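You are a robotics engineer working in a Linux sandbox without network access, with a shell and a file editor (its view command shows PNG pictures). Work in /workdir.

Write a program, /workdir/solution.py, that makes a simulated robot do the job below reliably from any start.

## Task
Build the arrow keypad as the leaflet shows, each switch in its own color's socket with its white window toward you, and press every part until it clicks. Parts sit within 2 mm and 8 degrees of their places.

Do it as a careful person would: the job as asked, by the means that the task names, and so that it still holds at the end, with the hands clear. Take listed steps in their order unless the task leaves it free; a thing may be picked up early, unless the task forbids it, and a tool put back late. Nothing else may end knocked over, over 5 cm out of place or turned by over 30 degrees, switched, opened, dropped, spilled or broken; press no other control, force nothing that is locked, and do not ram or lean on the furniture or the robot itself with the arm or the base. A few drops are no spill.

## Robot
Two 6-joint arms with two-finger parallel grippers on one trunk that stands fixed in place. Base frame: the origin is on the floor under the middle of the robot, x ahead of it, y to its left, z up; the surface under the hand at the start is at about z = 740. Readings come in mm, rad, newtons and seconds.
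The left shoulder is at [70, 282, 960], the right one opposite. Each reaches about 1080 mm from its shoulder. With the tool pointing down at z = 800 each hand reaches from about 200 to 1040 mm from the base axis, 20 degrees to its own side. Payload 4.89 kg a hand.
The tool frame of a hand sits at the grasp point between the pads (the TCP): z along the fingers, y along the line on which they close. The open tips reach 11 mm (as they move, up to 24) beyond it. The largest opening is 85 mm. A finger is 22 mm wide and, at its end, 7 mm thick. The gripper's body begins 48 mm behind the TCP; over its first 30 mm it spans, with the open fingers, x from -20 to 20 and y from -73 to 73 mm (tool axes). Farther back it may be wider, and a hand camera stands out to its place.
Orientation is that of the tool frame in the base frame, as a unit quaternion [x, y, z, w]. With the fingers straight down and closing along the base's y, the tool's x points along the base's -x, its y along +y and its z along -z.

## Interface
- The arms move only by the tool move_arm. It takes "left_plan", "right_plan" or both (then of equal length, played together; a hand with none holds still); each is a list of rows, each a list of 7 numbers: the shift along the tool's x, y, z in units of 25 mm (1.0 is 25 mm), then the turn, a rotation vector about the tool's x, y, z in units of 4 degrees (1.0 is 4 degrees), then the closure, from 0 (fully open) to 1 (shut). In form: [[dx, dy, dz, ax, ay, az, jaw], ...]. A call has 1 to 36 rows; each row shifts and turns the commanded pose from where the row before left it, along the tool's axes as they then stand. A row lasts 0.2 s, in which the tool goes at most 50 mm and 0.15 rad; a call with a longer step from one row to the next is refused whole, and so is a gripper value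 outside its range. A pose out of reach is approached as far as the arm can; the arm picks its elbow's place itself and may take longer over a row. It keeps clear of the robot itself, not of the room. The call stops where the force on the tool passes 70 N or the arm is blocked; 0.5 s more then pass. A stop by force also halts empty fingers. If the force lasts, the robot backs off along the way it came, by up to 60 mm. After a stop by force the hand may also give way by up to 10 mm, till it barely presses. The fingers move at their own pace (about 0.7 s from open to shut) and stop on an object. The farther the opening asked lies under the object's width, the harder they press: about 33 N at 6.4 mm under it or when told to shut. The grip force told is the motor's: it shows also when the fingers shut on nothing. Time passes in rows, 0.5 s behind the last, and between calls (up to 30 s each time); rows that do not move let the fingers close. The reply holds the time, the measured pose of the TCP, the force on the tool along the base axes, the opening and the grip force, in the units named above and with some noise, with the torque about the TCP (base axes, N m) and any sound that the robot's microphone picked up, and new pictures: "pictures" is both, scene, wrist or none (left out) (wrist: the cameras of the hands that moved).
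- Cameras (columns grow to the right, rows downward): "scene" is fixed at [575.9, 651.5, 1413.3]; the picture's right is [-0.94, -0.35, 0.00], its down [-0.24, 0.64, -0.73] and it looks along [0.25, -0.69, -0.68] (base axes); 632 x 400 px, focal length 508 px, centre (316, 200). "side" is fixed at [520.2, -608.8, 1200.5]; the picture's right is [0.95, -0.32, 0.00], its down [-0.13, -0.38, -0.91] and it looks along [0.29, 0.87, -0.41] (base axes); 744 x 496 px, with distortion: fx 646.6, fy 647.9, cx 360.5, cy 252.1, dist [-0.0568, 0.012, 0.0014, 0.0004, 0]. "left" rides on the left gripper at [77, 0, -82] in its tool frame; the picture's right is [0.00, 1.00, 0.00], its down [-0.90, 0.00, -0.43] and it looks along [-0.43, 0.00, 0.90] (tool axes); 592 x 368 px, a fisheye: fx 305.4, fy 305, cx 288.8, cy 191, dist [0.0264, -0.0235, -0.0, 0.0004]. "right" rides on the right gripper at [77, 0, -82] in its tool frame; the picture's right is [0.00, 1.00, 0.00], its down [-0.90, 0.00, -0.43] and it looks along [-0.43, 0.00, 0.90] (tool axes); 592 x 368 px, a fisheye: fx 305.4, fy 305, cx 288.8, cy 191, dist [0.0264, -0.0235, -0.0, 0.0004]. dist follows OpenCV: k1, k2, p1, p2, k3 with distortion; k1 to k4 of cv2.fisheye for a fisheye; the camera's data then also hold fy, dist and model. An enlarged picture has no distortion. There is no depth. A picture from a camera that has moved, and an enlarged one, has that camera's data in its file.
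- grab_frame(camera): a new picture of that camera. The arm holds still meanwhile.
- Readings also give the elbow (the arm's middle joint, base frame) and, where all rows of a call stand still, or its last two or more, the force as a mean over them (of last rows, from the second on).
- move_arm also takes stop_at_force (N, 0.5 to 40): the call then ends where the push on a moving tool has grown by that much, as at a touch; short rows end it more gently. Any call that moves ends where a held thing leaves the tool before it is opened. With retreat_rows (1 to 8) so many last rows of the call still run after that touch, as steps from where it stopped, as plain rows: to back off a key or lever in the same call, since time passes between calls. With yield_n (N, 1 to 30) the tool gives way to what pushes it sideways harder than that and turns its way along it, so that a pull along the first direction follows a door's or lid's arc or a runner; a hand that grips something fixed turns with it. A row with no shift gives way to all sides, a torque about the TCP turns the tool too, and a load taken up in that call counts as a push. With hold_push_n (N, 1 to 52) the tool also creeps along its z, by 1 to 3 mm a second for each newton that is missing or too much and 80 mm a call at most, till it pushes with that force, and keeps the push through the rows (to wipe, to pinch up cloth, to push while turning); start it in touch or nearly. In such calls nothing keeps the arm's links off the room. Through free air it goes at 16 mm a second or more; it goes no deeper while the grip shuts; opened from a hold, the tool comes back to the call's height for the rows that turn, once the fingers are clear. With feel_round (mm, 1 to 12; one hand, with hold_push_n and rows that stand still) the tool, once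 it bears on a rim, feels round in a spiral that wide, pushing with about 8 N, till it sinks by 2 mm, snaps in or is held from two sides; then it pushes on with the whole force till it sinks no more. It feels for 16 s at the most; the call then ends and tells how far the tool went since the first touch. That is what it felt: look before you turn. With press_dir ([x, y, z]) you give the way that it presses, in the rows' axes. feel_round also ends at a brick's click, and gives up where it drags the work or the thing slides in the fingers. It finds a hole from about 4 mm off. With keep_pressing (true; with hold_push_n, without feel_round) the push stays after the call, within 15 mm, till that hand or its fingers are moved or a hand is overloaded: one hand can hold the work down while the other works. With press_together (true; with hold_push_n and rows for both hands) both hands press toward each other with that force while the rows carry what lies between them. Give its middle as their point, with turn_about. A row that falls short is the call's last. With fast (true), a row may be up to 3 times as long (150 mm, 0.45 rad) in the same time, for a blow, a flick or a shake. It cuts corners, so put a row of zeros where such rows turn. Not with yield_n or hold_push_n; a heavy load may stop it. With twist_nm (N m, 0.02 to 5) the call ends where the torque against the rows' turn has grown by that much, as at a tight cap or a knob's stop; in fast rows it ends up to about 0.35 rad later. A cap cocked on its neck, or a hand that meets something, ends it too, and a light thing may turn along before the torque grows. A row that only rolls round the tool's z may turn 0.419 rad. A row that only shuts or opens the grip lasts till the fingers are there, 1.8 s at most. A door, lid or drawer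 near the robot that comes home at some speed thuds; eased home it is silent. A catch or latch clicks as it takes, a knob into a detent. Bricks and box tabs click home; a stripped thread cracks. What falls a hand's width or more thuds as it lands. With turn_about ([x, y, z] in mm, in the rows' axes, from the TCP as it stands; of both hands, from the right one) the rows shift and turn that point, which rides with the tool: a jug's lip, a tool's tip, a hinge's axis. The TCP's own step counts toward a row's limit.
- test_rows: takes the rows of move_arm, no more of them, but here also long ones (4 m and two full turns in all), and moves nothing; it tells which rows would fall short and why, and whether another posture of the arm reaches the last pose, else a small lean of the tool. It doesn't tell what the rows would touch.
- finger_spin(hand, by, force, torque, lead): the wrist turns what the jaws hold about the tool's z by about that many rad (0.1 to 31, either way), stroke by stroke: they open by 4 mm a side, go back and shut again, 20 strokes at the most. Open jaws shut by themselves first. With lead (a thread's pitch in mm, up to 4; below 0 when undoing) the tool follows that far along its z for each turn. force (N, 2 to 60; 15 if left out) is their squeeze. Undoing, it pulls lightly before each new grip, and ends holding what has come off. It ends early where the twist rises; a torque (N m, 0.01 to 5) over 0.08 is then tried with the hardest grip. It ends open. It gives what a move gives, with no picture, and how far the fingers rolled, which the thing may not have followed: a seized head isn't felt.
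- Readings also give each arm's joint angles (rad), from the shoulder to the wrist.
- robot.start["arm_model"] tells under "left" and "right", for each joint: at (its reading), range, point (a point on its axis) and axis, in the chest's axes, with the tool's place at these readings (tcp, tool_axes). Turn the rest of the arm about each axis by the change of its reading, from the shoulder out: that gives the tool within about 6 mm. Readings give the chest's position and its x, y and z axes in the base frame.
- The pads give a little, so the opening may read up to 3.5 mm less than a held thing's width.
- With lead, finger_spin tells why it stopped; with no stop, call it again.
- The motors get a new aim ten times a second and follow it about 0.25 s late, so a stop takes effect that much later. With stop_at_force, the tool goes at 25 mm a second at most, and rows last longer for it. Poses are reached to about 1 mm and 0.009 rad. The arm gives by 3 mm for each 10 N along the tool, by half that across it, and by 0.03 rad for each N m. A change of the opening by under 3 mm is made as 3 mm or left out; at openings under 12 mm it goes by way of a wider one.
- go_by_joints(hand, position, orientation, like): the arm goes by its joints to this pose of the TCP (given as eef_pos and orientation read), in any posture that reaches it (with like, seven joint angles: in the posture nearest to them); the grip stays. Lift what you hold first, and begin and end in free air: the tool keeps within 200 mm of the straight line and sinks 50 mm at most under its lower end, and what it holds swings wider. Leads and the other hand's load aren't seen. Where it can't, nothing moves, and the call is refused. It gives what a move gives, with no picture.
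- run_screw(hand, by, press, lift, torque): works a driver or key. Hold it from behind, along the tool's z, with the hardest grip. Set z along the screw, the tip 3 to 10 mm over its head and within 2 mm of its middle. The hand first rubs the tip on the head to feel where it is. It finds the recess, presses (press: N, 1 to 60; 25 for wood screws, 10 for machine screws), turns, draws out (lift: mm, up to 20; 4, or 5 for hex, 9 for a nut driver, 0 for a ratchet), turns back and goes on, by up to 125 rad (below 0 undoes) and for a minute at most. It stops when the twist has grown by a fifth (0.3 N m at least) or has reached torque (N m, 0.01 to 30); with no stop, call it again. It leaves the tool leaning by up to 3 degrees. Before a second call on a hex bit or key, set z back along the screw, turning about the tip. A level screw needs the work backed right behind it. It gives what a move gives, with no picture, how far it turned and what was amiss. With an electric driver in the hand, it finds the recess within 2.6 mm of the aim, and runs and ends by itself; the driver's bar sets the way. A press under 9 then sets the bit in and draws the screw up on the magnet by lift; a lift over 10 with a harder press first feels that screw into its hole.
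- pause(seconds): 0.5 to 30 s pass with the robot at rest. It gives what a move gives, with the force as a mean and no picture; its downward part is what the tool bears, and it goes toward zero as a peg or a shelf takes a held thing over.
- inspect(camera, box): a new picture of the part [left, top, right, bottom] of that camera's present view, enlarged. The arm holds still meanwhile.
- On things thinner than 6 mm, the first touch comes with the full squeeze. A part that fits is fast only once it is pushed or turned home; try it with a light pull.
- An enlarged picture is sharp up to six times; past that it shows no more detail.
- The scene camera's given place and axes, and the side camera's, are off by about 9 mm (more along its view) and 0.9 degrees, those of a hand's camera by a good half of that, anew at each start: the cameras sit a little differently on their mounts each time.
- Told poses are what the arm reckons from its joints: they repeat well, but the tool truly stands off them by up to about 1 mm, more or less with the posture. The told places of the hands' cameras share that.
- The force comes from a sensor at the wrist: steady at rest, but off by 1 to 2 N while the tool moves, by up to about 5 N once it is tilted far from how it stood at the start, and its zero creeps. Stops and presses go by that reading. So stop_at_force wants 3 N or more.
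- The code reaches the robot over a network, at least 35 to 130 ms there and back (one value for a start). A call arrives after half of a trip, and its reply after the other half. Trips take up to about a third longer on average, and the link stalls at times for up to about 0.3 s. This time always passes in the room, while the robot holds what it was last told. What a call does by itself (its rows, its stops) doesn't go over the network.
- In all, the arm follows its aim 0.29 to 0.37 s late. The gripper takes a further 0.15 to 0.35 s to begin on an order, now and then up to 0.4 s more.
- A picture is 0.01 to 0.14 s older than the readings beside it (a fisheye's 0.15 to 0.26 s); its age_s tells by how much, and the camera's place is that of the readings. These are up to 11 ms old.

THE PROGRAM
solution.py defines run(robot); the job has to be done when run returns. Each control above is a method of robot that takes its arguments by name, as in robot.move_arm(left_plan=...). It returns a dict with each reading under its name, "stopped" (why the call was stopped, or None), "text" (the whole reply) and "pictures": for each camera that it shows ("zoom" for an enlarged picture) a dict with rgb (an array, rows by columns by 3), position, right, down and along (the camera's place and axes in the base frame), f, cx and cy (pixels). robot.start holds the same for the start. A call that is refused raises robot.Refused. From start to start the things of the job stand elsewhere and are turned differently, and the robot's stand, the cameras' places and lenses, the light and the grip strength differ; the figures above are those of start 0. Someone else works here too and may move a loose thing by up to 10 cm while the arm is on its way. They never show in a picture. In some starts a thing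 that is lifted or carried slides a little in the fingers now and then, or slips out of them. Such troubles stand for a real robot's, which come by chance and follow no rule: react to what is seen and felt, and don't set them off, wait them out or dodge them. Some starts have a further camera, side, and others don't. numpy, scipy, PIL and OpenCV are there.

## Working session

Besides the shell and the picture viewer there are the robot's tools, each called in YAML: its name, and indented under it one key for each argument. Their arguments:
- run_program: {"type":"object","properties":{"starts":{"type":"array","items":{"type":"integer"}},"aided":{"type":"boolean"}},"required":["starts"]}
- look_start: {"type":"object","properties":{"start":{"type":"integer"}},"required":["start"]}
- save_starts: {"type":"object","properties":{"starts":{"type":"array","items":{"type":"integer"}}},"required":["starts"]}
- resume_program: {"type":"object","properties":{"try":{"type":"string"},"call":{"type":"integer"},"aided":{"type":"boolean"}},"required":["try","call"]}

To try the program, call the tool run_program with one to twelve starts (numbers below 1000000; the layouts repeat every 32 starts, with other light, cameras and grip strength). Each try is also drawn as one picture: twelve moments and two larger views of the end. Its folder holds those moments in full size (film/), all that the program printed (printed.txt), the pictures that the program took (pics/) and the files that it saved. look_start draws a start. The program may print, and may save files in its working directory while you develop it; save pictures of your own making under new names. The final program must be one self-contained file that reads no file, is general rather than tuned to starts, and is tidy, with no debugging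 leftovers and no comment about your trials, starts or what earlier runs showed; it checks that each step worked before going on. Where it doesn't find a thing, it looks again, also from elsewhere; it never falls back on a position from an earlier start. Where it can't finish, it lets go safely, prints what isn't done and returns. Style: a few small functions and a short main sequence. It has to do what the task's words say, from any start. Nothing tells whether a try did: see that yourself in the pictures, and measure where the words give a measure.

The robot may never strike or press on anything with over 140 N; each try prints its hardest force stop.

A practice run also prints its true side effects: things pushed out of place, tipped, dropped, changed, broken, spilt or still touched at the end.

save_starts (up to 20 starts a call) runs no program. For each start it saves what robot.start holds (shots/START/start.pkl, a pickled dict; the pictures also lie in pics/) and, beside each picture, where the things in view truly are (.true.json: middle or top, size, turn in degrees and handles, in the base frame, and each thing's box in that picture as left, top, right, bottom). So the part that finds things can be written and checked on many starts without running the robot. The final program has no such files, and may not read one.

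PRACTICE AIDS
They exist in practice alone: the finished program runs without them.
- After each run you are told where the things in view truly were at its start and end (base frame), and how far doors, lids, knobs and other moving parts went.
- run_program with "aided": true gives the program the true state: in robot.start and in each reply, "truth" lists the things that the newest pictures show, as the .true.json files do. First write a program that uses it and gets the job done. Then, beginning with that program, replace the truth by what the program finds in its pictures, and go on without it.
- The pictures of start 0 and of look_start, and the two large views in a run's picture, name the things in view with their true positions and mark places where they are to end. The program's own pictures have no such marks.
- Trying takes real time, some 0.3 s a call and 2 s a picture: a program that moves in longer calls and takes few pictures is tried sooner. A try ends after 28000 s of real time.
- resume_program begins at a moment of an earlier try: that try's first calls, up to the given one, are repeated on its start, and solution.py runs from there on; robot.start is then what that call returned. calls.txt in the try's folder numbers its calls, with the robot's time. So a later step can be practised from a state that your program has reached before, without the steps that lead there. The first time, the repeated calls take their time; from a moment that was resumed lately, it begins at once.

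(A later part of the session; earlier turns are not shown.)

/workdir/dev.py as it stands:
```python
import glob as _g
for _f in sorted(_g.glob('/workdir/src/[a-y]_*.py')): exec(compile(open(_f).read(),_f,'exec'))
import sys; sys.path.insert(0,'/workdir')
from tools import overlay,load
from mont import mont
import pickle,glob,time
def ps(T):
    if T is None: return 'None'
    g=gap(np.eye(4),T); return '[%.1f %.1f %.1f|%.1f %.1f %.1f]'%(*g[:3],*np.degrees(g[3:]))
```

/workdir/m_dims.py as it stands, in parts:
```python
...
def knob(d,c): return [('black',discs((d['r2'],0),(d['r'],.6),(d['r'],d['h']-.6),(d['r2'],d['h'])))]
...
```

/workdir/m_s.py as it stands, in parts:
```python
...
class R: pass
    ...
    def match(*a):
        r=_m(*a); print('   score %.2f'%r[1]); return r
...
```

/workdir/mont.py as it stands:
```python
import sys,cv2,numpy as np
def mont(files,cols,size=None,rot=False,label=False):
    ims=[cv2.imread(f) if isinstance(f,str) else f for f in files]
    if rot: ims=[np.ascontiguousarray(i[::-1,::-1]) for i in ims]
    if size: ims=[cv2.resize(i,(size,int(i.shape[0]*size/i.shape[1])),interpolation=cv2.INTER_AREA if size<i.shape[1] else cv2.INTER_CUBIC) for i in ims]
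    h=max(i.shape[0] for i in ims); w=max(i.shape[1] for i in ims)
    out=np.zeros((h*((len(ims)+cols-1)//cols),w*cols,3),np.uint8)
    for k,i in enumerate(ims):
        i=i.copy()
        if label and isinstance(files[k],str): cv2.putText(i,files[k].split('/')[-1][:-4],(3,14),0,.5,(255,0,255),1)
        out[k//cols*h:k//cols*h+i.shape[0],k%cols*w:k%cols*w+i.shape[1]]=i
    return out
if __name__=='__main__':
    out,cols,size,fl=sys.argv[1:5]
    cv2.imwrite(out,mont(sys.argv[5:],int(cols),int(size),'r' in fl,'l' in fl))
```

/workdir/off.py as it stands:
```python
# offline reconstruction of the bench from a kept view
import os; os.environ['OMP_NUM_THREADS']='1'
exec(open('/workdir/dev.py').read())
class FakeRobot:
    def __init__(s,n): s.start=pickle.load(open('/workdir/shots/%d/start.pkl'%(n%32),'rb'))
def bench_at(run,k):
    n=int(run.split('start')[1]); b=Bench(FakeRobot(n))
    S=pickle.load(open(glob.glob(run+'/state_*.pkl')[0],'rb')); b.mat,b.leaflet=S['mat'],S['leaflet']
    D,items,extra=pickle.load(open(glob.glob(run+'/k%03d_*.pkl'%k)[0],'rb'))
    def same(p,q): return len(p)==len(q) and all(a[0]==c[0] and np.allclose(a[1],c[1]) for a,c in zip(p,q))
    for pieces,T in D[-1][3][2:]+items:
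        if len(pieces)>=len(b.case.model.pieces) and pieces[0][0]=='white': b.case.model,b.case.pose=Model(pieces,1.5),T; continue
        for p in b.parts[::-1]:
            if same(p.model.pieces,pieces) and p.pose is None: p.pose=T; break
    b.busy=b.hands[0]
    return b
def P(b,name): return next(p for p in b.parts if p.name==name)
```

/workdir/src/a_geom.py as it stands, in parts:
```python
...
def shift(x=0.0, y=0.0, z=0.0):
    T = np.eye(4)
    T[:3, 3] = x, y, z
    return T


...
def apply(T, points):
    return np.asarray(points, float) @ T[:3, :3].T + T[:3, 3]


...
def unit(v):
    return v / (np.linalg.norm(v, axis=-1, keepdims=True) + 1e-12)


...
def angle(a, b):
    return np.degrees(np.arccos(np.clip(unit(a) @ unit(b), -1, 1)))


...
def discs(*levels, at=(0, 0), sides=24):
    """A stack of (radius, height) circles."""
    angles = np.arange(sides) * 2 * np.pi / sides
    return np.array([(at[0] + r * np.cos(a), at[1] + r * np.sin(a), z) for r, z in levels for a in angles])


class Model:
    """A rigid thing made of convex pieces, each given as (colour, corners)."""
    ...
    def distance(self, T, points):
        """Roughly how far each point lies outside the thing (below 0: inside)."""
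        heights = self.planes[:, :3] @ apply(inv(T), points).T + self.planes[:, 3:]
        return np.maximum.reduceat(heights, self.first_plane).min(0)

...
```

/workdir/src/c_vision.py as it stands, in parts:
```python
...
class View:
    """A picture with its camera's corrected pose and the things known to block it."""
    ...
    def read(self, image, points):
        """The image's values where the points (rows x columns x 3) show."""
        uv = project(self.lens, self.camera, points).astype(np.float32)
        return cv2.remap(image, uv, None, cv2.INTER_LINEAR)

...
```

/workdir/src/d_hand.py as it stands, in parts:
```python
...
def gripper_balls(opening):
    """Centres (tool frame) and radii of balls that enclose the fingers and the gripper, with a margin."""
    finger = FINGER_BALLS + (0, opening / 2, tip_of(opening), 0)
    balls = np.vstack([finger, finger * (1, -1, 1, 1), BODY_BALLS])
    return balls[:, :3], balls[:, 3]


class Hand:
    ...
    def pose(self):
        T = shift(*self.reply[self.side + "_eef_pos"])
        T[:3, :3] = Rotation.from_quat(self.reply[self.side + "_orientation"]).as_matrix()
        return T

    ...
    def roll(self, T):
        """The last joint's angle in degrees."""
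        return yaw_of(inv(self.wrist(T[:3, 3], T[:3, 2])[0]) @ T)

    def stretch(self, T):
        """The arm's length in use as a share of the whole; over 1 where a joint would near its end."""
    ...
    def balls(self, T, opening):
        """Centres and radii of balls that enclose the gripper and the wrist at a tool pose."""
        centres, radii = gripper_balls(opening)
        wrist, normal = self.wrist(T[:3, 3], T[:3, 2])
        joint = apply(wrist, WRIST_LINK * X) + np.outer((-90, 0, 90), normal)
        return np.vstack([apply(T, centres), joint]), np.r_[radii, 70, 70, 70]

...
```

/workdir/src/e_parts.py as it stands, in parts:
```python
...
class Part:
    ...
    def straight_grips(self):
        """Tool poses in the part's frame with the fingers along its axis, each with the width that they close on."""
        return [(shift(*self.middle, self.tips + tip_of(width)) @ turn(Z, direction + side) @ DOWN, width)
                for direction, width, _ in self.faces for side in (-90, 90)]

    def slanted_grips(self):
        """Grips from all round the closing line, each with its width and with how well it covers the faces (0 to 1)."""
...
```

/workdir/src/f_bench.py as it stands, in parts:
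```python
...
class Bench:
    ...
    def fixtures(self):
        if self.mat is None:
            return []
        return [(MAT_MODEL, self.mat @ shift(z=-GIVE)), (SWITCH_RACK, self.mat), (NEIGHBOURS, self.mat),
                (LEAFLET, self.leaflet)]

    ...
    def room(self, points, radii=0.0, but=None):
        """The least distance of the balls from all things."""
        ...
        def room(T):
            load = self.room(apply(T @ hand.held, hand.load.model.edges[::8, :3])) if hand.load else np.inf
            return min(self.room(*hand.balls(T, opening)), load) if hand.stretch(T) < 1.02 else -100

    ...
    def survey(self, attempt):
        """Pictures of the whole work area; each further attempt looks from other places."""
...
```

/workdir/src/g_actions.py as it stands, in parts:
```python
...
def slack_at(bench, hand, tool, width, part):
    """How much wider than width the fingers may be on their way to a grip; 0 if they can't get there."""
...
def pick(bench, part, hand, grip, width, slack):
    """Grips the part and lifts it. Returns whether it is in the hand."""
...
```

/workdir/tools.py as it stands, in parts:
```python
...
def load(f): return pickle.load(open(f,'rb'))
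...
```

```bash
cd /workdir; cat > t1.py <<'EOF'
exec(open('off.py').read())
b=bench_at('runs/018_start9',123); p=P(b,'red keycap')
print(ps(b.case.pose),ps(p.pose))
for h in b.hands:
  for g,w in p.straight_grips():
    T=b.case.pose@p.seat@shift(z=2.5)@g
    pts,r=h.balls(T,w+RELEASE); d=b.case.model.distance(b.case.pose,pts)-r; i=d.argmin()
    print(h.side,'pick roll %.0f slack %d'%(h.roll(p.pose@g),slack_at(b,h,p.pose@g,w,p)),'seat roll %.0f stretch %.2f room %.2f case %.2f'%(h.roll(T),h.stretch(T),b.room(pts,r,p),d[i]),apply(inv(b.case.pose),pts[i]).round(1),r[i])
for c,k in b.case.model.pieces[26:]:
    if np.ptp(k[:,0])>15: print(c,k.min(0).round(1),k.max(0).round(1))
EOF
python3 t1.py
```

```text
[675.8 -12.7 770.0|-0.2 0.2 -91.7] [562.1 192.4 740.0|-0.0 -0.0 -179.7]
left pick roll -101 slack 0 seat roll 156 stretch 0.80 room 4.34 case 4.34 [ 23.5 -18.7  14.4] 0.8
left pick roll 79 slack 0 seat roll -24 stretch 0.80 room 4.34 case 4.34 [ 23.5 -18.7  14.4] 0.8
left pick roll 169 slack 0 seat roll 66 stretch 0.80 room -5.04 case -5.04 [ 14.6 -26.5  11.1] 0.8
left pick roll -11 slack 18 seat roll -114 stretch 0.80 room -5.04 case -5.04 [ 14.6 -26.5  11.1] 0.8
right pick roll -49 slack 0 seat roll -156 stretch 0.77 room 4.34 case 4.34 [ 23.5 -18.7  14.4] 0.8
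right pick roll 131 slack 0 seat roll 24 stretch 0.77 room 4.34 case 4.34 [ 23.5 -18.7  14.4] 0.8
right pick roll -139 slack 18 seat roll 114 stretch 0.77 room -5.04 case -5.04 [ 14.6 -26.5  11.1] 0.8
right pick roll 41 slack 18 seat roll -66 stretch 0.77 room -5.04 case -5.04 [ 14.6 -26.5  11.1] 0.8
black [-18.6  23.6  14.3] [14.5 42.6 14.7]
purple [-70.7 -25.7  11. ] [-49.4  25.7  12.7]
blue [  4.2 -37.8   0. ] [ 19.9 -22.1   6.9]
red [  4.2 -15.8  -0. ] [19.8 -0.2  6.7]
yellow [-17.8 -37.8  -0. ] [ -2.2 -22.2   6.7]
green [ 26.2 -37.8  -0. ] [ 41.8 -22.2   6.7]
blue [  3.  -39.    6.8] [ 21.  -21.   18.9]
```

```bash
cd /workdir; ls runs/018_start2/ | grep survey | tail -2; python3 - <<'EOF'
import cv2,glob
from mont import mont
a=cv2.imread('runs/018_start2/k017_rec_green_keycap.jpg'); b=cv2.imread(sorted(glob.glob('runs/018_start2/k*survey.jpg'))[-1])
cv2.imwrite('v/a.png',mont([a,cv2.resize(b[:,:],(960,int(b.shape[0]*960/b.shape[1])))],1))
EOF
grep "green keycap" runs/018_start2/log.txt | head -3
```

```text
k078_survey.jpg
k078_survey.pkl
 211  recognise -> green keycap 0.86 at [890. 166. 748.] tilt 106 yaw 80 of 1 k017
 683 mount ==== green keycap
 702  moving_grip -> green keycap none
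```

View /workdir/v/a.png

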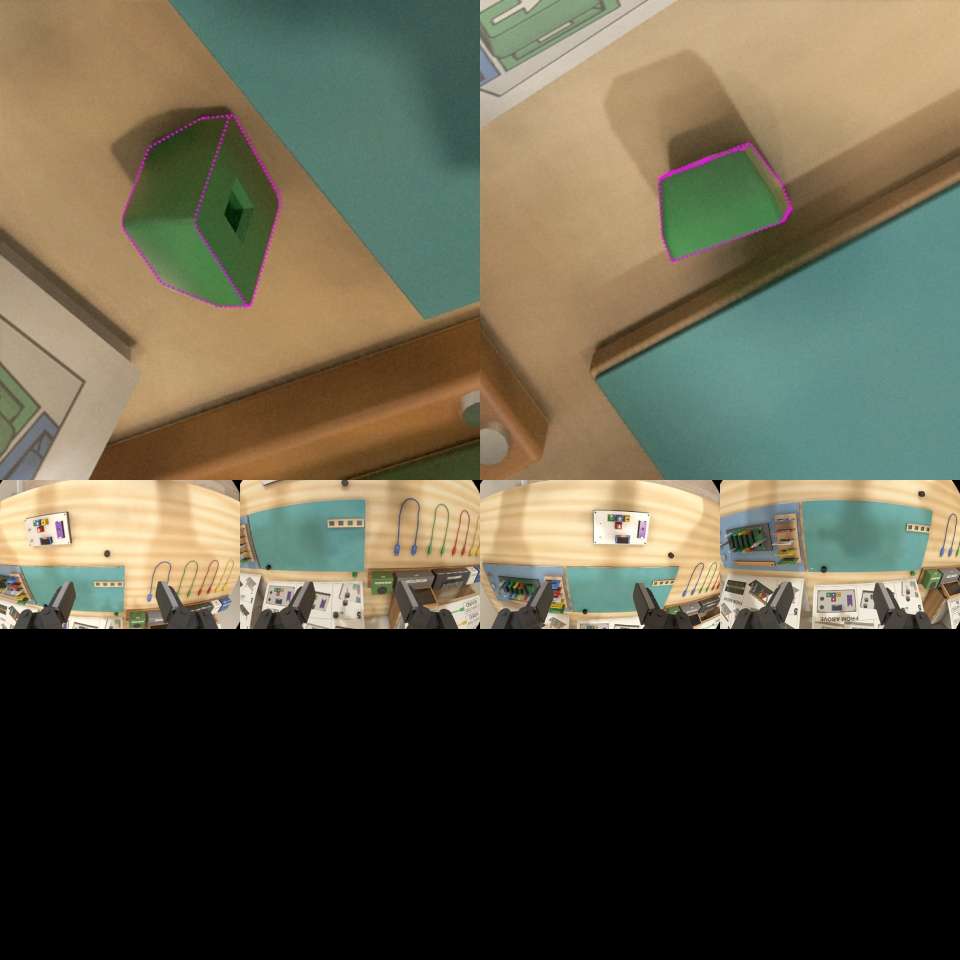

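```bash
cd /workdir; cat > t1.py <<'EOF'
exec(open('off.py').read())
import collections
b=bench_at('runs/018_start2',57); p=P(b,'green keycap')
for q in b.parts:
    if q is not p and 'knob' not in q.name: q.pose=None
print(ps(p.pose), apply(inv(b.mat),p.centre).round(), p.pose[:3,:3].round(2))
names=['mat','rack','neigh','leaflet']
C=collections.Counter(); best={}
G=list(p.slanted_grips()); print(len(G))
for g,w,cover in G:
    balls,radii=gripper_balls(w+RELEASE)
    if (apply(p.pose@g,balls)[:,2]-radii).min()<apply(p.pose,p.model.corners)[:,2].min()-.5: C['floor']+=1; continue
    for h in b.hands:
        T=p.pose@g
        if h.stretch(T)>=1 or h.stretch(shift(z=25)@T)>=1: C[h.side+' reach']+=1; continue
        pts,r=h.balls(T,w+5); d=[(m.distance(M,pts)-r).min() for m,M in b.fixtures()]
        if min(d)<0:
            k=h.side+names[np.argmin(d)]; C[k]+=1
            if min(d)>best.get(k,(-99,))[0]: best[k]=(round(min(d),1),round(angle(T[:3,2],-Z)),round(cover,2))
        else: C[h.side+' ok %d'%slack_at(b,h,T,w,p)]+=1
print(C,best)
EOF
python3 t1.py
```

```text
[884.4 166.9 750.0|85.1 73.3 55.0] [135. 184.  -2.] [[ 0.16  0.27  0.95]
 [ 0.99 -0.03 -0.15]
 [-0.01  0.96 -0.27]]
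1652
Counter({'right reach': 1094, 'left reach': 866, 'floor': 443, 'leftneigh': 334, 'rightneigh': 98, 'rightmat': 11, 'rightrack': 6, 'leftmat': 6, 'leftrack': 3}) {'leftrack': (np.float64(-5.2), 50, np.float64(0.27)), 'rightrack': (np.float64(-5.2), 50, np.float64(0.27)), 'leftmat': (np.float64(-5.8), 44, np.float64(0.58)), 'rightmat': (np.float64(-4.2), 50, np.float64(0.61)), 'leftneigh': (np.float64(-6.0), 44, np.float64(0.36)), 'rightneigh': (np.float64(-2.6), 56, np.float64(0.51))}
```

```bash
cd /workdir; cat >> t1.py <<'EOF'
seen=set()
for g,w,cover in G:
    T=p.pose@g; lean=angle(T[:3,2],-Z)
    balls,radii=gripper_balls(w+RELEASE)
    if (apply(T,balls)[:,2]-radii).min()<738.5 or lean>32: continue
    h=b.hands[0]; key=(round(lean),round(h.roll(T)/30),T[1,2]>0)
    if key in seen: continue
    seen.add(key)
    pts,r=h.balls(T,w+5); d=NEIGHBOURS.distance(b.mat,pts)-r; i=d.argmin()
    print('lean %.0f dir %s roll %.0f stretch %.3f neigh %.1f'%(lean,T[:3,2].round(2),h.roll(T),h.stretch(shift(z=25)@T),d[i]),apply(inv(b.mat),pts[i]).round(),r[i])
EOF
python3 t1.py | tail -n +6
```

```text
lean 26 dir [ 0.44 -0.08 -0.9 ] roll 1 stretch 0.798 neigh -18.0 [108. 227.  59.] 25.0
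lean 20 dir [ 0.34 -0.06 -0.94] roll 1 stretch 0.824 neigh -22.1 [106. 244.  90.] 27.0
lean 14 dir [ 0.24 -0.05 -0.97] roll 1 stretch 0.855 neigh -19.0 [116. 242.  93.] 27.0
lean 8 dir [ 0.14 -0.03 -0.99] roll 1 stretch 0.888 neigh -17.0 [126. 241.  95.] 27.0
lean 2 dir [ 0.04 -0.01 -1.  ] roll 1 stretch 0.923 neigh -16.1 [136. 239.  96.] 27.0
lean 4 dir [-0.06  0.   -1.  ] roll 1 stretch 0.960 neigh -16.2 [146. 237.  96.] 27.0
lean 10 dir [-0.17  0.02 -0.99] roll 1 stretch 0.997 neigh -36.2 [ 91. 282. 281.] 70.0
lean 16 dir [-0.27  0.03 -0.96] roll 1 stretch 1.034 neigh -37.8 [121. 278. 285.] 70.0
lean 22 dir [-0.37  0.05 -0.93] roll 1 stretch 1.071 neigh -33.1 [150. 273. 286.] 70.0
lean 28 dir [-0.46  0.06 -0.89] roll 1 stretch 1.107 neigh -28.4 [180. 268. 284.] 70.0
lean 28 dir [-0.46  0.06 -0.89] roll -179 stretch 2.000 neigh -28.4 [180. 268. 284.] 70.0
lean 22 dir [-0.37  0.05 -0.93] roll -179 stretch 2.000 neigh -33.1 [150. 273. 286.] 70.0
lean 16 dir [-0.27  0.03 -0.96] roll -179 stretch 2.000 neigh -37.8 [121. 278. 285.] 70.0
lean 10 dir [-0.17  0.02 -0.99] roll -179 stretch 2.000 neigh -36.2 [ 91. 282. 281.] 70.0
lean 4 dir [-0.06  0.   -1.  ] roll -179 stretch 2.000 neigh -16.2 [146. 237.  96.] 27.0
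lean 2 dir [ 0.04 -0.01 -1.  ] roll -179 stretch 2.000 neigh -16.1 [136. 239.  96.] 27.0
lean 8 dir [ 0.14 -0.03 -0.99] roll -179 stretch 2.000 neigh -17.0 [126. 241.  95.] 27.0
lean 14 dir [ 0.24 -0.05 -0.97] roll -179 stretch 2.000 neigh -19.0 [116. 242.  93.] 27.0
lean 20 dir [ 0.34 -0.06 -0.94] roll -179 stretch 2.000 neigh -22.1 [106. 244.  90.] 27.0
lean 26 dir [ 0.44 -0.08 -0.9 ] roll -179 stretch 2.000 neigh -18.0 [108. 227.  59.] 25.0
```

```bash
cd /workdir; ls shots/2/pics; python3 - <<'EOF'
import cv2,json,glob
from mont import mont
ims=[cv2.imread(f) for f in sorted(glob.glob('shots/2/pics/*scene.png')+glob.glob('shots/2/pics/*side.png'))]
cv2.imwrite('v/a.png',mont(ims,1,900))
for f in glob.glob('shots/2/pics/*scene*.true.json'):
    J=json.load(open(f)); J=J if isinstance(J,list) else J.get('things',J)
    for t in J:
        if not any(w in t['name'] for w in ('key','knob','module')): print({k:v for k,v in t.items() if k!='box'})
EOF
```

```text
000_left.json
000_left.png
000_left.true.json
000_right.json
000_right.png
000_right.true.json
000_scene.json
000_scene.png
000_scene.true.json
000_side.json
000_side.png
000_side.true.json
{'name': 'blue serial card', 'centre': [683.0, -292.0, 781.0], 'size': [4.0, 60.0, 63.0], 'yaw': 180.0, 'tilt': 2, 'foot_top_z': [750.0, 813.0]}
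{'name': 'red processor card', 'centre': [715.0, -292.0, 781.0], 'size': [4.0, 60.0, 63.0], 'yaw': 180.0, 'tilt': 2, 'foot_top_z': [750.0, 813.0]}
{'name': 'white video card', 'centre': [747.0, -292.0, 781.0], 'size': [4.0, 60.0, 63.0], 'yaw': 180.0, 'tilt': 2, 'foot_top_z': [750.0, 813.0]}
```

View /workdir/v/a.png

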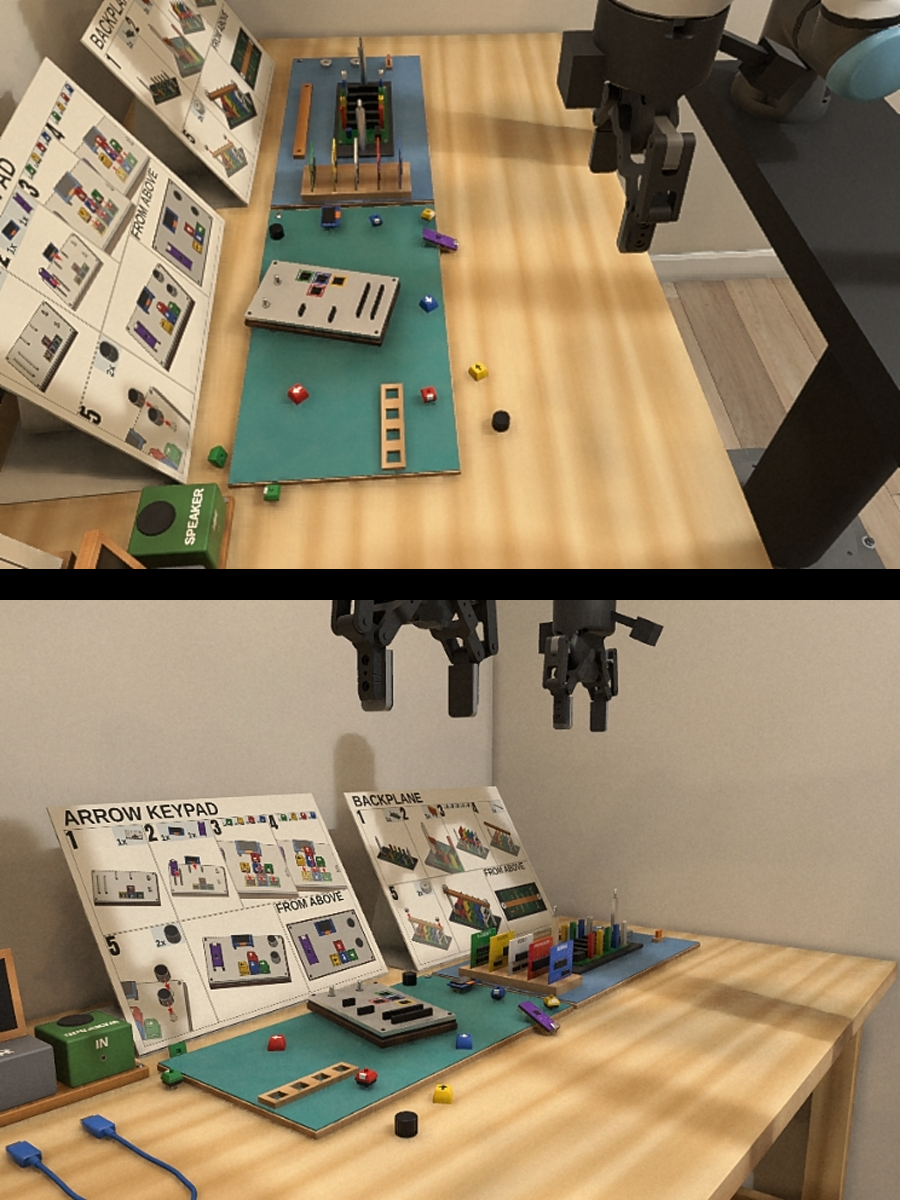

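```bash
cd /workdir; cat > sm.py <<'EOF'
# one line a part: what happened
import sys,re
for run in sys.argv[1:]:
    out=[]; cur=['pre']; t0=0
    for l in open(run+'/log.txt'):
        m=re.match(r'\s*(\d+) +(.*)',l)
        if not m: cur.append('!!'+l.strip()[:80]); continue
        t,s=int(m[1]),m[2]; c=None
        if s.startswith('mount'): out.append(cur); cur=[''.join(w[0] for w in s.split()[2:])+'@%d'%t]
        elif s.startswith('pick ->'): c='X' if 'FAILED' in s else None
        elif s.startswith('pick '): c='pick(%s%s,%s)'%(''.join(w[0] for w in s.split()[1:-8]),s.split()[-8][0].upper(),s.split()[-3])
        elif s.startswith('set_down ->'): c='setX'
        elif s.startswith('set_down'): c='set'+s.split('tilt ')[1].split()[0]
        elif 'LOST' in s: c='LOST'
        elif s.startswith('insert'): c='insX'
        elif s.startswith('locate'): c='loc'
        elif s.startswith('shove'): c='SHOVE'
        elif s.startswith('find_parts ->'): c='fp'+(s.split('missing ')[1].strip() if '[]' not in s else '')
        elif s.startswith('measure_case'): c='mc' if 'True' in s else 'mcX'
        elif s.startswith('lift_over'): c='travelX'
        elif s.startswith('moving_grip') and 'none' in s: c='nogrip'
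        elif s.startswith('held change'): c='slid'+('' if 'True' in s else '?')
        elif s.startswith('play -> push_in'): c=('P' if '[23]' in s else 'i')+s.split('|')[0].split()[-1]+('*' if 'heard' in s else '')
        elif s.startswith('play -> press'): c='press'+('*' if 'heard' in s else '')
        elif s.startswith('play') and ('heard' in s or ('STOP' in s and not re.match('play -> (set_down|touch)',s))): c='<%s %s>'%(s.split()[2],(s.split('STOP:')[-1] if 'STOP' in s else s.split('heard:')[-1]).strip()[:28])
        elif s.startswith('height_in'): c='H'+s.split()[-1]
        elif s.startswith('refine ->') and float(s.split()[4])<0.5 and 'measure' not in s: c='%s%s:%s'%(s.split()[2][:7],s.split()[4],s.split()[-1])
        elif s.startswith('recognise') and float(re.search(r' (-?\d\.\d\d) ',s)[1])<0.74: c='rec%s:%s'%(re.search(r' (-?\d\.\d\d) ',s)[1],s.split()[-1])
        elif s.startswith(('END','WATCH','Trace')): c=s[:70]
        if c: cur.append(c)
    out.append(cur)
    print('##',run.split('/')[-1]); plain=re.compile(r'^\w+@\d+ pick\(\w+,\d+\)( i-?[\d.]+\*?)( P-?[\d.]+\*?)?( press\*)? H-?[01]\.\d+$')
    for cur in out:
        s=' '.join(cur)
        if not plain.match(s): print(' ',s[:600])
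EOF
python3 sm.py runs/018_start{0,2,4,5,6,7,9,10}
```

```text
## 018_start0
  pre mc mc fp
  gs@399 fp pick(gsR,5) set91 loc fp pick(gsR,42) set0 loc pick(gsR,0) i1.8 press* H-0.06
  bk@532 fp pick(bkL,33) <pick 5 : the force on the to> X loc fp pick(bkR,33) set12 loc pick(bkL,0) i1.2 press* H-0.15
  yk@691 fp pick(ykL,0) set0 slid loc pick(ykR,0) i1.1 press* H-0.06
  bk@824 fp pick(bkR,30) set0 loc pick(bkR,0) i9.1 P9.1 P9.1 P9.0 press loc mc H9.83 press loc mc pick(bkR,0) i9.0 P6.0 P5.1 P4.7 press press loc mc H9.77 press loc mc fp pick(bkL,36) set0 loc pick(bkR,0) i0.4 press* H-0.19
  fk@1139 pick(fkR,0) i0.4 press* H-0.22 END sim time 1451.6 not done []
## 018_start2
  pre mc mc rec0.03:k007 fp pick(cL,0) <pick 6 : the held thing left> LOST X mc pick(cL,0) set0 mc
  d@300 pick(dR,0) slid i5.8 P0.1* H0.21
  ys@425 fp pick(ysR,0) set0 slid loc pick(ysR,0) i1.6 press* H-0.00
  gs@500 fp pick(gsL,42) set0 slid loc pick(gsL,0) i1.7 press* H0.05
  gk@683 fp nogrip
  fk@735 pick(fkR,0) i0.8 press* H0.14 END sim time 1021.7 not done ['green keycap']
## 018_start4
  pre mc mc fp pick(cL,5) pick0.03:k018 X mcX mc pick(cL,0) set0 mc
  d@289 pick(dR,0) i6.0 P4.7 P-0.6* H-0.19
  c@321 pick(cR,0) i6.0 P1.1* LOST <insert 2 : the held thing left> <travel 3 : the held thing left> travelX LOST insX loc fp mc H0.01
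  gs@468 fp pick(gsR,8) set76 loc fp pick(gsL,33) set0 loc pick(gsL,0) i1.1 press* H0.02
  fk@756 pick(fkL,0) slid i7.0 P-3.8* H-0.10 END sim time 1030.2 not done []
## 018_start5
  pre mc mc rec0.03:k016 rec0.26:k019 rec0.27:k020 rec0.03:k021 fp pick(cL,0) pick0.15:k023 X mcX mc pick(cL,0) set0 mc
  bs@376 pick(bsR,0) slid i1.7 press* H0.43
  rs@404 fp pick(rsL,6) set0 slid loc pick(rsR,0) i1.6 press* H0.06
  gs@512 fp pick(gsL,0) set0 loc pick(gsR,0) i1.0 press* H0.06
  yk@659 pick(ykR,0) slid i1.5 press* H-0.01
  bk@726 fp pick(bkR,17) set0 <travel 5 : the held thing left> travelX setX LOST loc fp fp pick(bkR,32) set0 slid loc pick(bkR,0) i0.9 press* H0.23
  fk@876 pick(fkR,0) i0.9 press* H0.08 END sim time 1274.0 not done []
## 018_start6
  pre mc mc fp pick(cR,0) set0 mc
  c@245 pick(cR,0) slid i5.2 P-0.2* H0.94
  rk@440 fp pick(rkL,0) set0 slid loc pick(rkL,0) i2.6 P0.5* H-0.23
  fk@618 pick(fkR,0) i1.1 press* H-0.02 END sim time 876.4 not done []
## 018_start7
  pre mc mc fp
  bs@291 fp pick(bsL,6) set0 loc pick(bsL,0) i1.3 press* H-0.05
  rk@509 fp pick(rkR,38) set0 slid loc pick(rkR,0) slid i2.2 P1.3* H0.31
  yk@604 fp pick(ykL,0) set0 <travel 24 : the held thing lef hear> travelX setX LOST loc fp pick(ykR,0) slid i1.9 press* H0.13
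  gk@702 fp pick(gkL,0) set0 loc pick(gkL,0) slid i1.2 press* H-0.04
  fk@826 pick(fkR,0) i0.7 press* H-0.14 END sim time 1045.5 not done []
## 018_start9
  pre mc mc rec-0.08:k017 fp
  d@202 pick(dR,0) slid sight_c0.08:k021 sight_c0.07:k022 sight_c0.12:k023 sight_c0.13:k024 sight_c0.08:k025 sight_c0.08:k026 sight_c0.13:k027 sight_c0.06:k028 sight_c0.03:k029 sight_c0.07:k030 mcX mc i5.8 P-0.6* H-0.08
  rk@501 fp pick(rkL,6) set0 loc fp pick(rkL,0) set0 loc fp pick(rkR,0) set0 loc fp pick(rkL,0) set0 loc fp pick(rkR,0) set0 loc fp pick(rkL,0) set0 loc fp pick(rkR,0) set0 loc fp pick(rkL,0) set0 loc fp pick(rkR,0) set0 loc fp pick(rkL,6) set0 loc fp pick(rkR,6) set0 loc fp pick(rkR,6) set0 loc fp pick(rkL,6) set0 loc fp pick(rkR,6) set0 slid
  gk@1186 fp pick(gkR,52) <pick 6 : the force on the to> X loc fp pick(gkL,14) set0 slid loc pick(gkR,0) i1.4 press* H0.03
  fk@1356 pick(fkR,0) i0.9 press* H-0.06 END sim time 1878.5 not done ['red keycap']
## 018_start10
  pre mc mc fp
  bk@407 pick(bkL,0) slid i1.5 press* H-0.03
  rk@444 fp pick(rkR,36) set105 loc fp pick(rkR,33) set24 slid loc fp pick(rkR,0) set0 loc fp pick(rkL,0) set0 loc fp pick(rkR,6) set0 loc fp pick(rkL,0) set0 loc fp pick(rkR,0) set0 loc fp pick(rkL,0) set0 loc fp pick(rkR,0) set0 loc fp pick(rkL,0) set0 loc fp pick(rkR,6) set0 loc fp pick(rkL,6) set0 slid loc fp pick(rkR,6) set0 loc fp pick(rkR,0) set0 slid
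  yk@1115 pick(ykL,0) slid i2.1 press* H-0.07
  fk@1223 pick(fkR,0) i0.7 press* H-0.08 END sim time 1713.6 not done ['red keycap']
```

```bash
cd /workdir; grep -E "recognise.*knob|pick back|set_down \[|push_in" runs/018_start0/log.txt | awk '$1<215 || $1>824' | cut -c1-120; cat > raw.py <<'EOF'
import sys,pickle,glob,cv2,numpy as np
from mont import mont
ims=[]
for a in sys.argv[3:]:
    run,k=a.rsplit(':',1); D=pickle.load(open(glob.glob('runs/%s/k%03d_*.pkl'%(run,int(k)))[0],'rb'))[0]
    for d in D:
        im=cv2.imdecode(d[0]['rgb'],1)[...,::-1]; im=np.ascontiguousarray((255*(im/255.)**.6).astype(np.uint8))
        cv2.putText(im,k,(5,25),0,.9,(255,0,255),2); ims.append(im)
cv2.imwrite('v/a.png',mont(ims,int(sys.argv[1]),int(sys.argv[2])))
EOF
```

```text
 841  pick back knob right w20 slack 8 lean 30 roll 11
 851  set_down [ 658. -126.  750.] tilt 0 lean 60
 872   recognise -> back knob 0.99 at [ 658. -126.  757.] tilt 0 yaw 5 of 1 k091
 874  pick back knob right w20 slack 18 lean 0 roll 15
 894  play -> push_in r [True, 20] w19.2 F[-4 -2 18] rel [0.1 0.7 9.1|0.1 0.1 90.3]  
 902  play -> push_in r [23] w19.2 F[-6 -3 24] rel [0.0 1.1 9.1|0.1 0.1 90.3]  
 907  play -> push_in r [23] w19.2 F[-3 -2 23] rel [-0.1 1.4 9.1|0.4 0.0 90.3]  
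 913  play -> push_in r [23] w19.2 F[-3 -1 22] rel [-0.2 1.6 9.0|0.4 0.0 90.3]  
 931   recognise -> back knob 0.93 at [784. -33. 790.] tilt 0 yaw -3 of 1 k095
 954   recognise -> back knob 0.91 at [785. -33. 790.] tilt 0 yaw 2 of 1 k097
 964  pick back knob right w20 slack 18 lean 0 roll -11
 987  play -> push_in r [True, 20] w19.2 F[-3 -1 16] rel [0.1 0.6 9.0|0.1 -0.4 60.0]  
 995  play -> push_in r [23] w19.2 F[-2 -1 22] rel [-0.0 1.5 6.0|0.4 -0.5 60.0]  
1000  play -> push_in r [23] w19.2 F[-3 -1 24] rel [-0.1 2.2 5.1|0.4 -0.5 60.0]  
1006  play -> push_in r [23] w19.2 F[-2 -1 24] rel [-0.2 2.4 4.7|0.4 -0.5 60.0]  
1022   recognise -> back knob 0.95 at [786. -32. 790.] tilt 0 yaw 2 of 1 k102
1044   recognise -> back knob 0.87 at [803. -21. 779.] tilt 90 yaw -137 of 1 k104
1069  pick back knob left w20 slack 18 lean 36 roll -59
1081  set_down [ 658. -126.  750.] tilt 0 lean 54
1104   recognise -> back knob 0.99 at [ 657. -125.  757.] tilt 0 yaw 4 of 1 k109
1105  pick back knob right w20 slack 18 lean 0 roll 45
1123  play -> push_in r [True, 20] w19.2 F[1 0 0] rel [0.1 -0.2 0.4|-0.2 -0.2 119.8]  
1157  play -> push_in r [True, 20] w20.0 F[1 1 1] rel [0.0 0.3 0.4|-0.2 0.0 60.0]  
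```

```bash
cd /workdir; grep -E "recognise.*knob" runs/018_start0/log.txt | head -3 | cut -c1-120; k=$(grep -E "recognise.*knob.*tilt (89|9.)" runs/018_start0/log.txt | head -1 | sed 's/.* k//'); python3 raw.py 4 260 018_start0:$k 018_start0:91 018_start0:104 018_start0:109 018_start0:92 018_start0:93 018_start0:95
```

```text
 216  recognise -> front knob 0.99 at [666. 153. 757.] tilt 0 yaw -3 of 2 k017
 229  recognise -> back knob 0.95 at [894. -91. 749.] tilt 90 yaw -177 of 1 k018
 872   recognise -> back knob 0.99 at [ 658. -126.  757.] tilt 0 yaw 5 of 1 k091
```

View /workdir/v/a.png

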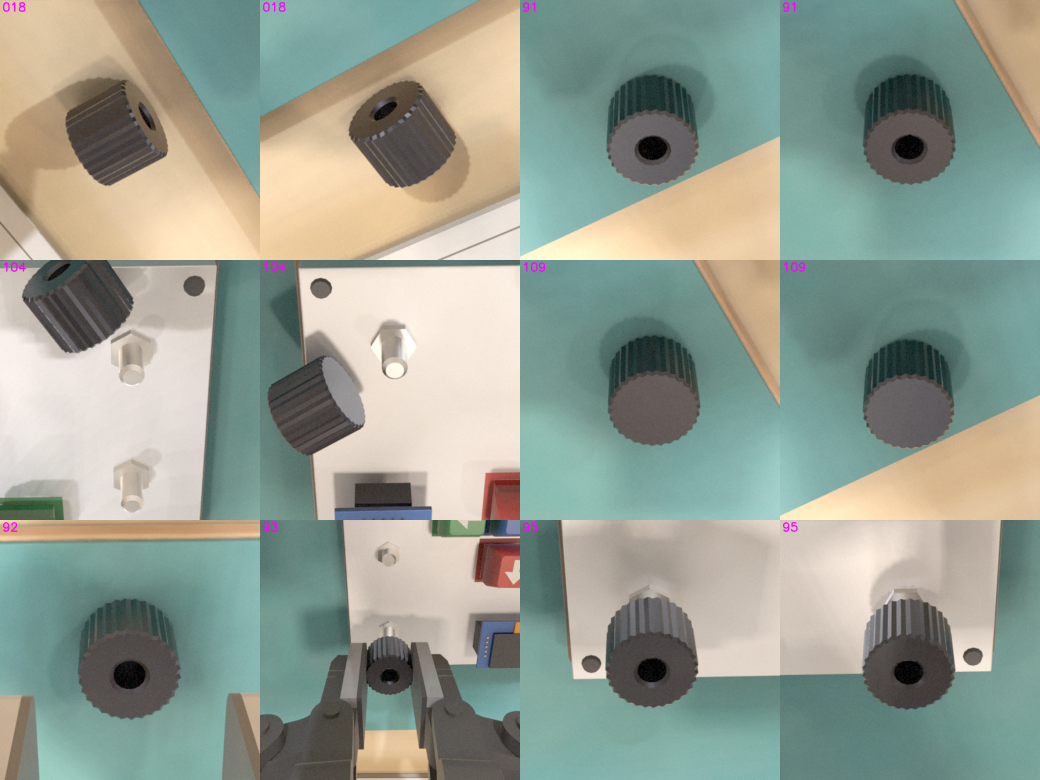

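```bash
cd /workdir; cat >> off.py <<'EOF'
def views_of(f):
    D,items,extra=pickle.load(open(f,'rb')); V=[]
    for l,tool,cam,bl in D:
        l=dict(l); l['rgb']=cv2.imdecode(l['rgb'],1); v=View(l,tool,np.eye(4),[(Model(p,5),T) for p,T in bl]); v.camera=cam; V.append(v)
    return V,items,extra
EOF
cat > t1.py <<'EOF'
exec(open('off.py').read())
out=[]
for f in sorted(glob.glob('runs/01[68]_*/k*rec_*knob.pkl')):
    V,items,extra=views_of(f); T=items[0][1]; s=[]
    for v in V:
        for z,sign in ((0,1),(15.8,-1)):
            c=unit(v.eye-apply(T,z*Z))@T[:3,2]*sign
            if c<-0.1:
                m,r=(v.read(v.tones,apply(T,discs((r,z)))[None]).mean() for r in (1.3,6)); s.append('%s%.1f:%.2f'%('bt'[z>0],-c,r-m))
    out.append(f[13:-20]+' '+' '.join(s))
print(' | '.join(out))
EOF
python3 t1.py
```

```text
t1/k01 t0.8:-0.01 t0.8:0.01 | t1/k0 t0.8:-0.00 t0.8:-0.00 | t12/k01 t0.8:-0.00 t0.8:-0.01 | t12/k0 t0.8:-0.00 t0.8:0.00 | t28/k01 t0.8:0.00 t0.8:-0.00 | t28/k0 t0.8:-0.00 t0.8:0.00 | t3/k01 t0.8:0.02 t0.8:-0.02 | t3/k0 t0.8:0.01 t0.8:0.12 | t0/k01 t0.8:0.02 t0.8:-0.01 | t0/k0 t0.2:0.75 t0.4:0.62 | t0/k0 t0.8:1.13 t0.8:0.98 | t0/k0 t0.8:0.77 t0.8:0.70 | t0/k0 t0.8:0.75 t0.8:0.62 | t0/k1 t0.8:0.81 t0.8:1.00 | t0/k1 b0.3:-0.85 t0.3:-0.02 | t0/k1 t0.8:-0.01 t0.8:0.00 | t10/k01 t0.8:0.00 t0.9:-0.01 | t10/k0 t0.8:-0.00 t0.8:0.01 | t2/k01 t0.8:0.01 t0.8:0.05 | t2/k0 t0.8:0.00 t0.8:0.01 | t4/k01 t0.8:0.00 t0.8:0.01 | t4/k0 t0.8:0.01 t0.8:-0.00 | t5/k01 t0.8:-0.01 t0.8:0.01 | t5/k0 t0.8:-0.17 t0.9:-0.85 | t5/k0 t0.2:0.04 | t5/k0 t0.8:-0.12 t0.9:0.47 | t5/k0 t0.6:0.01 t0.7:-0.01 | t5/k0 t0.4:0.00 | t5/k0 t0.8:-0.00 t0.8:-0.01 | t6/k01 t0.8:-0.03 t0.8:0.04 | t6/k0 t0.8:0.02 t0.8:0.01 | t7/k01 t0.8:-0.01 t0.8:0.01 | t7/k0 t0.8:-0.01 t0.8:0.01 | t9/k01 t0.8:-0.03 t0.8:0.04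 | t9/k0 t0.8:0.28 t0.2:0.01 | t9/k0 t0.8:0.01 t0.8:0.01
```

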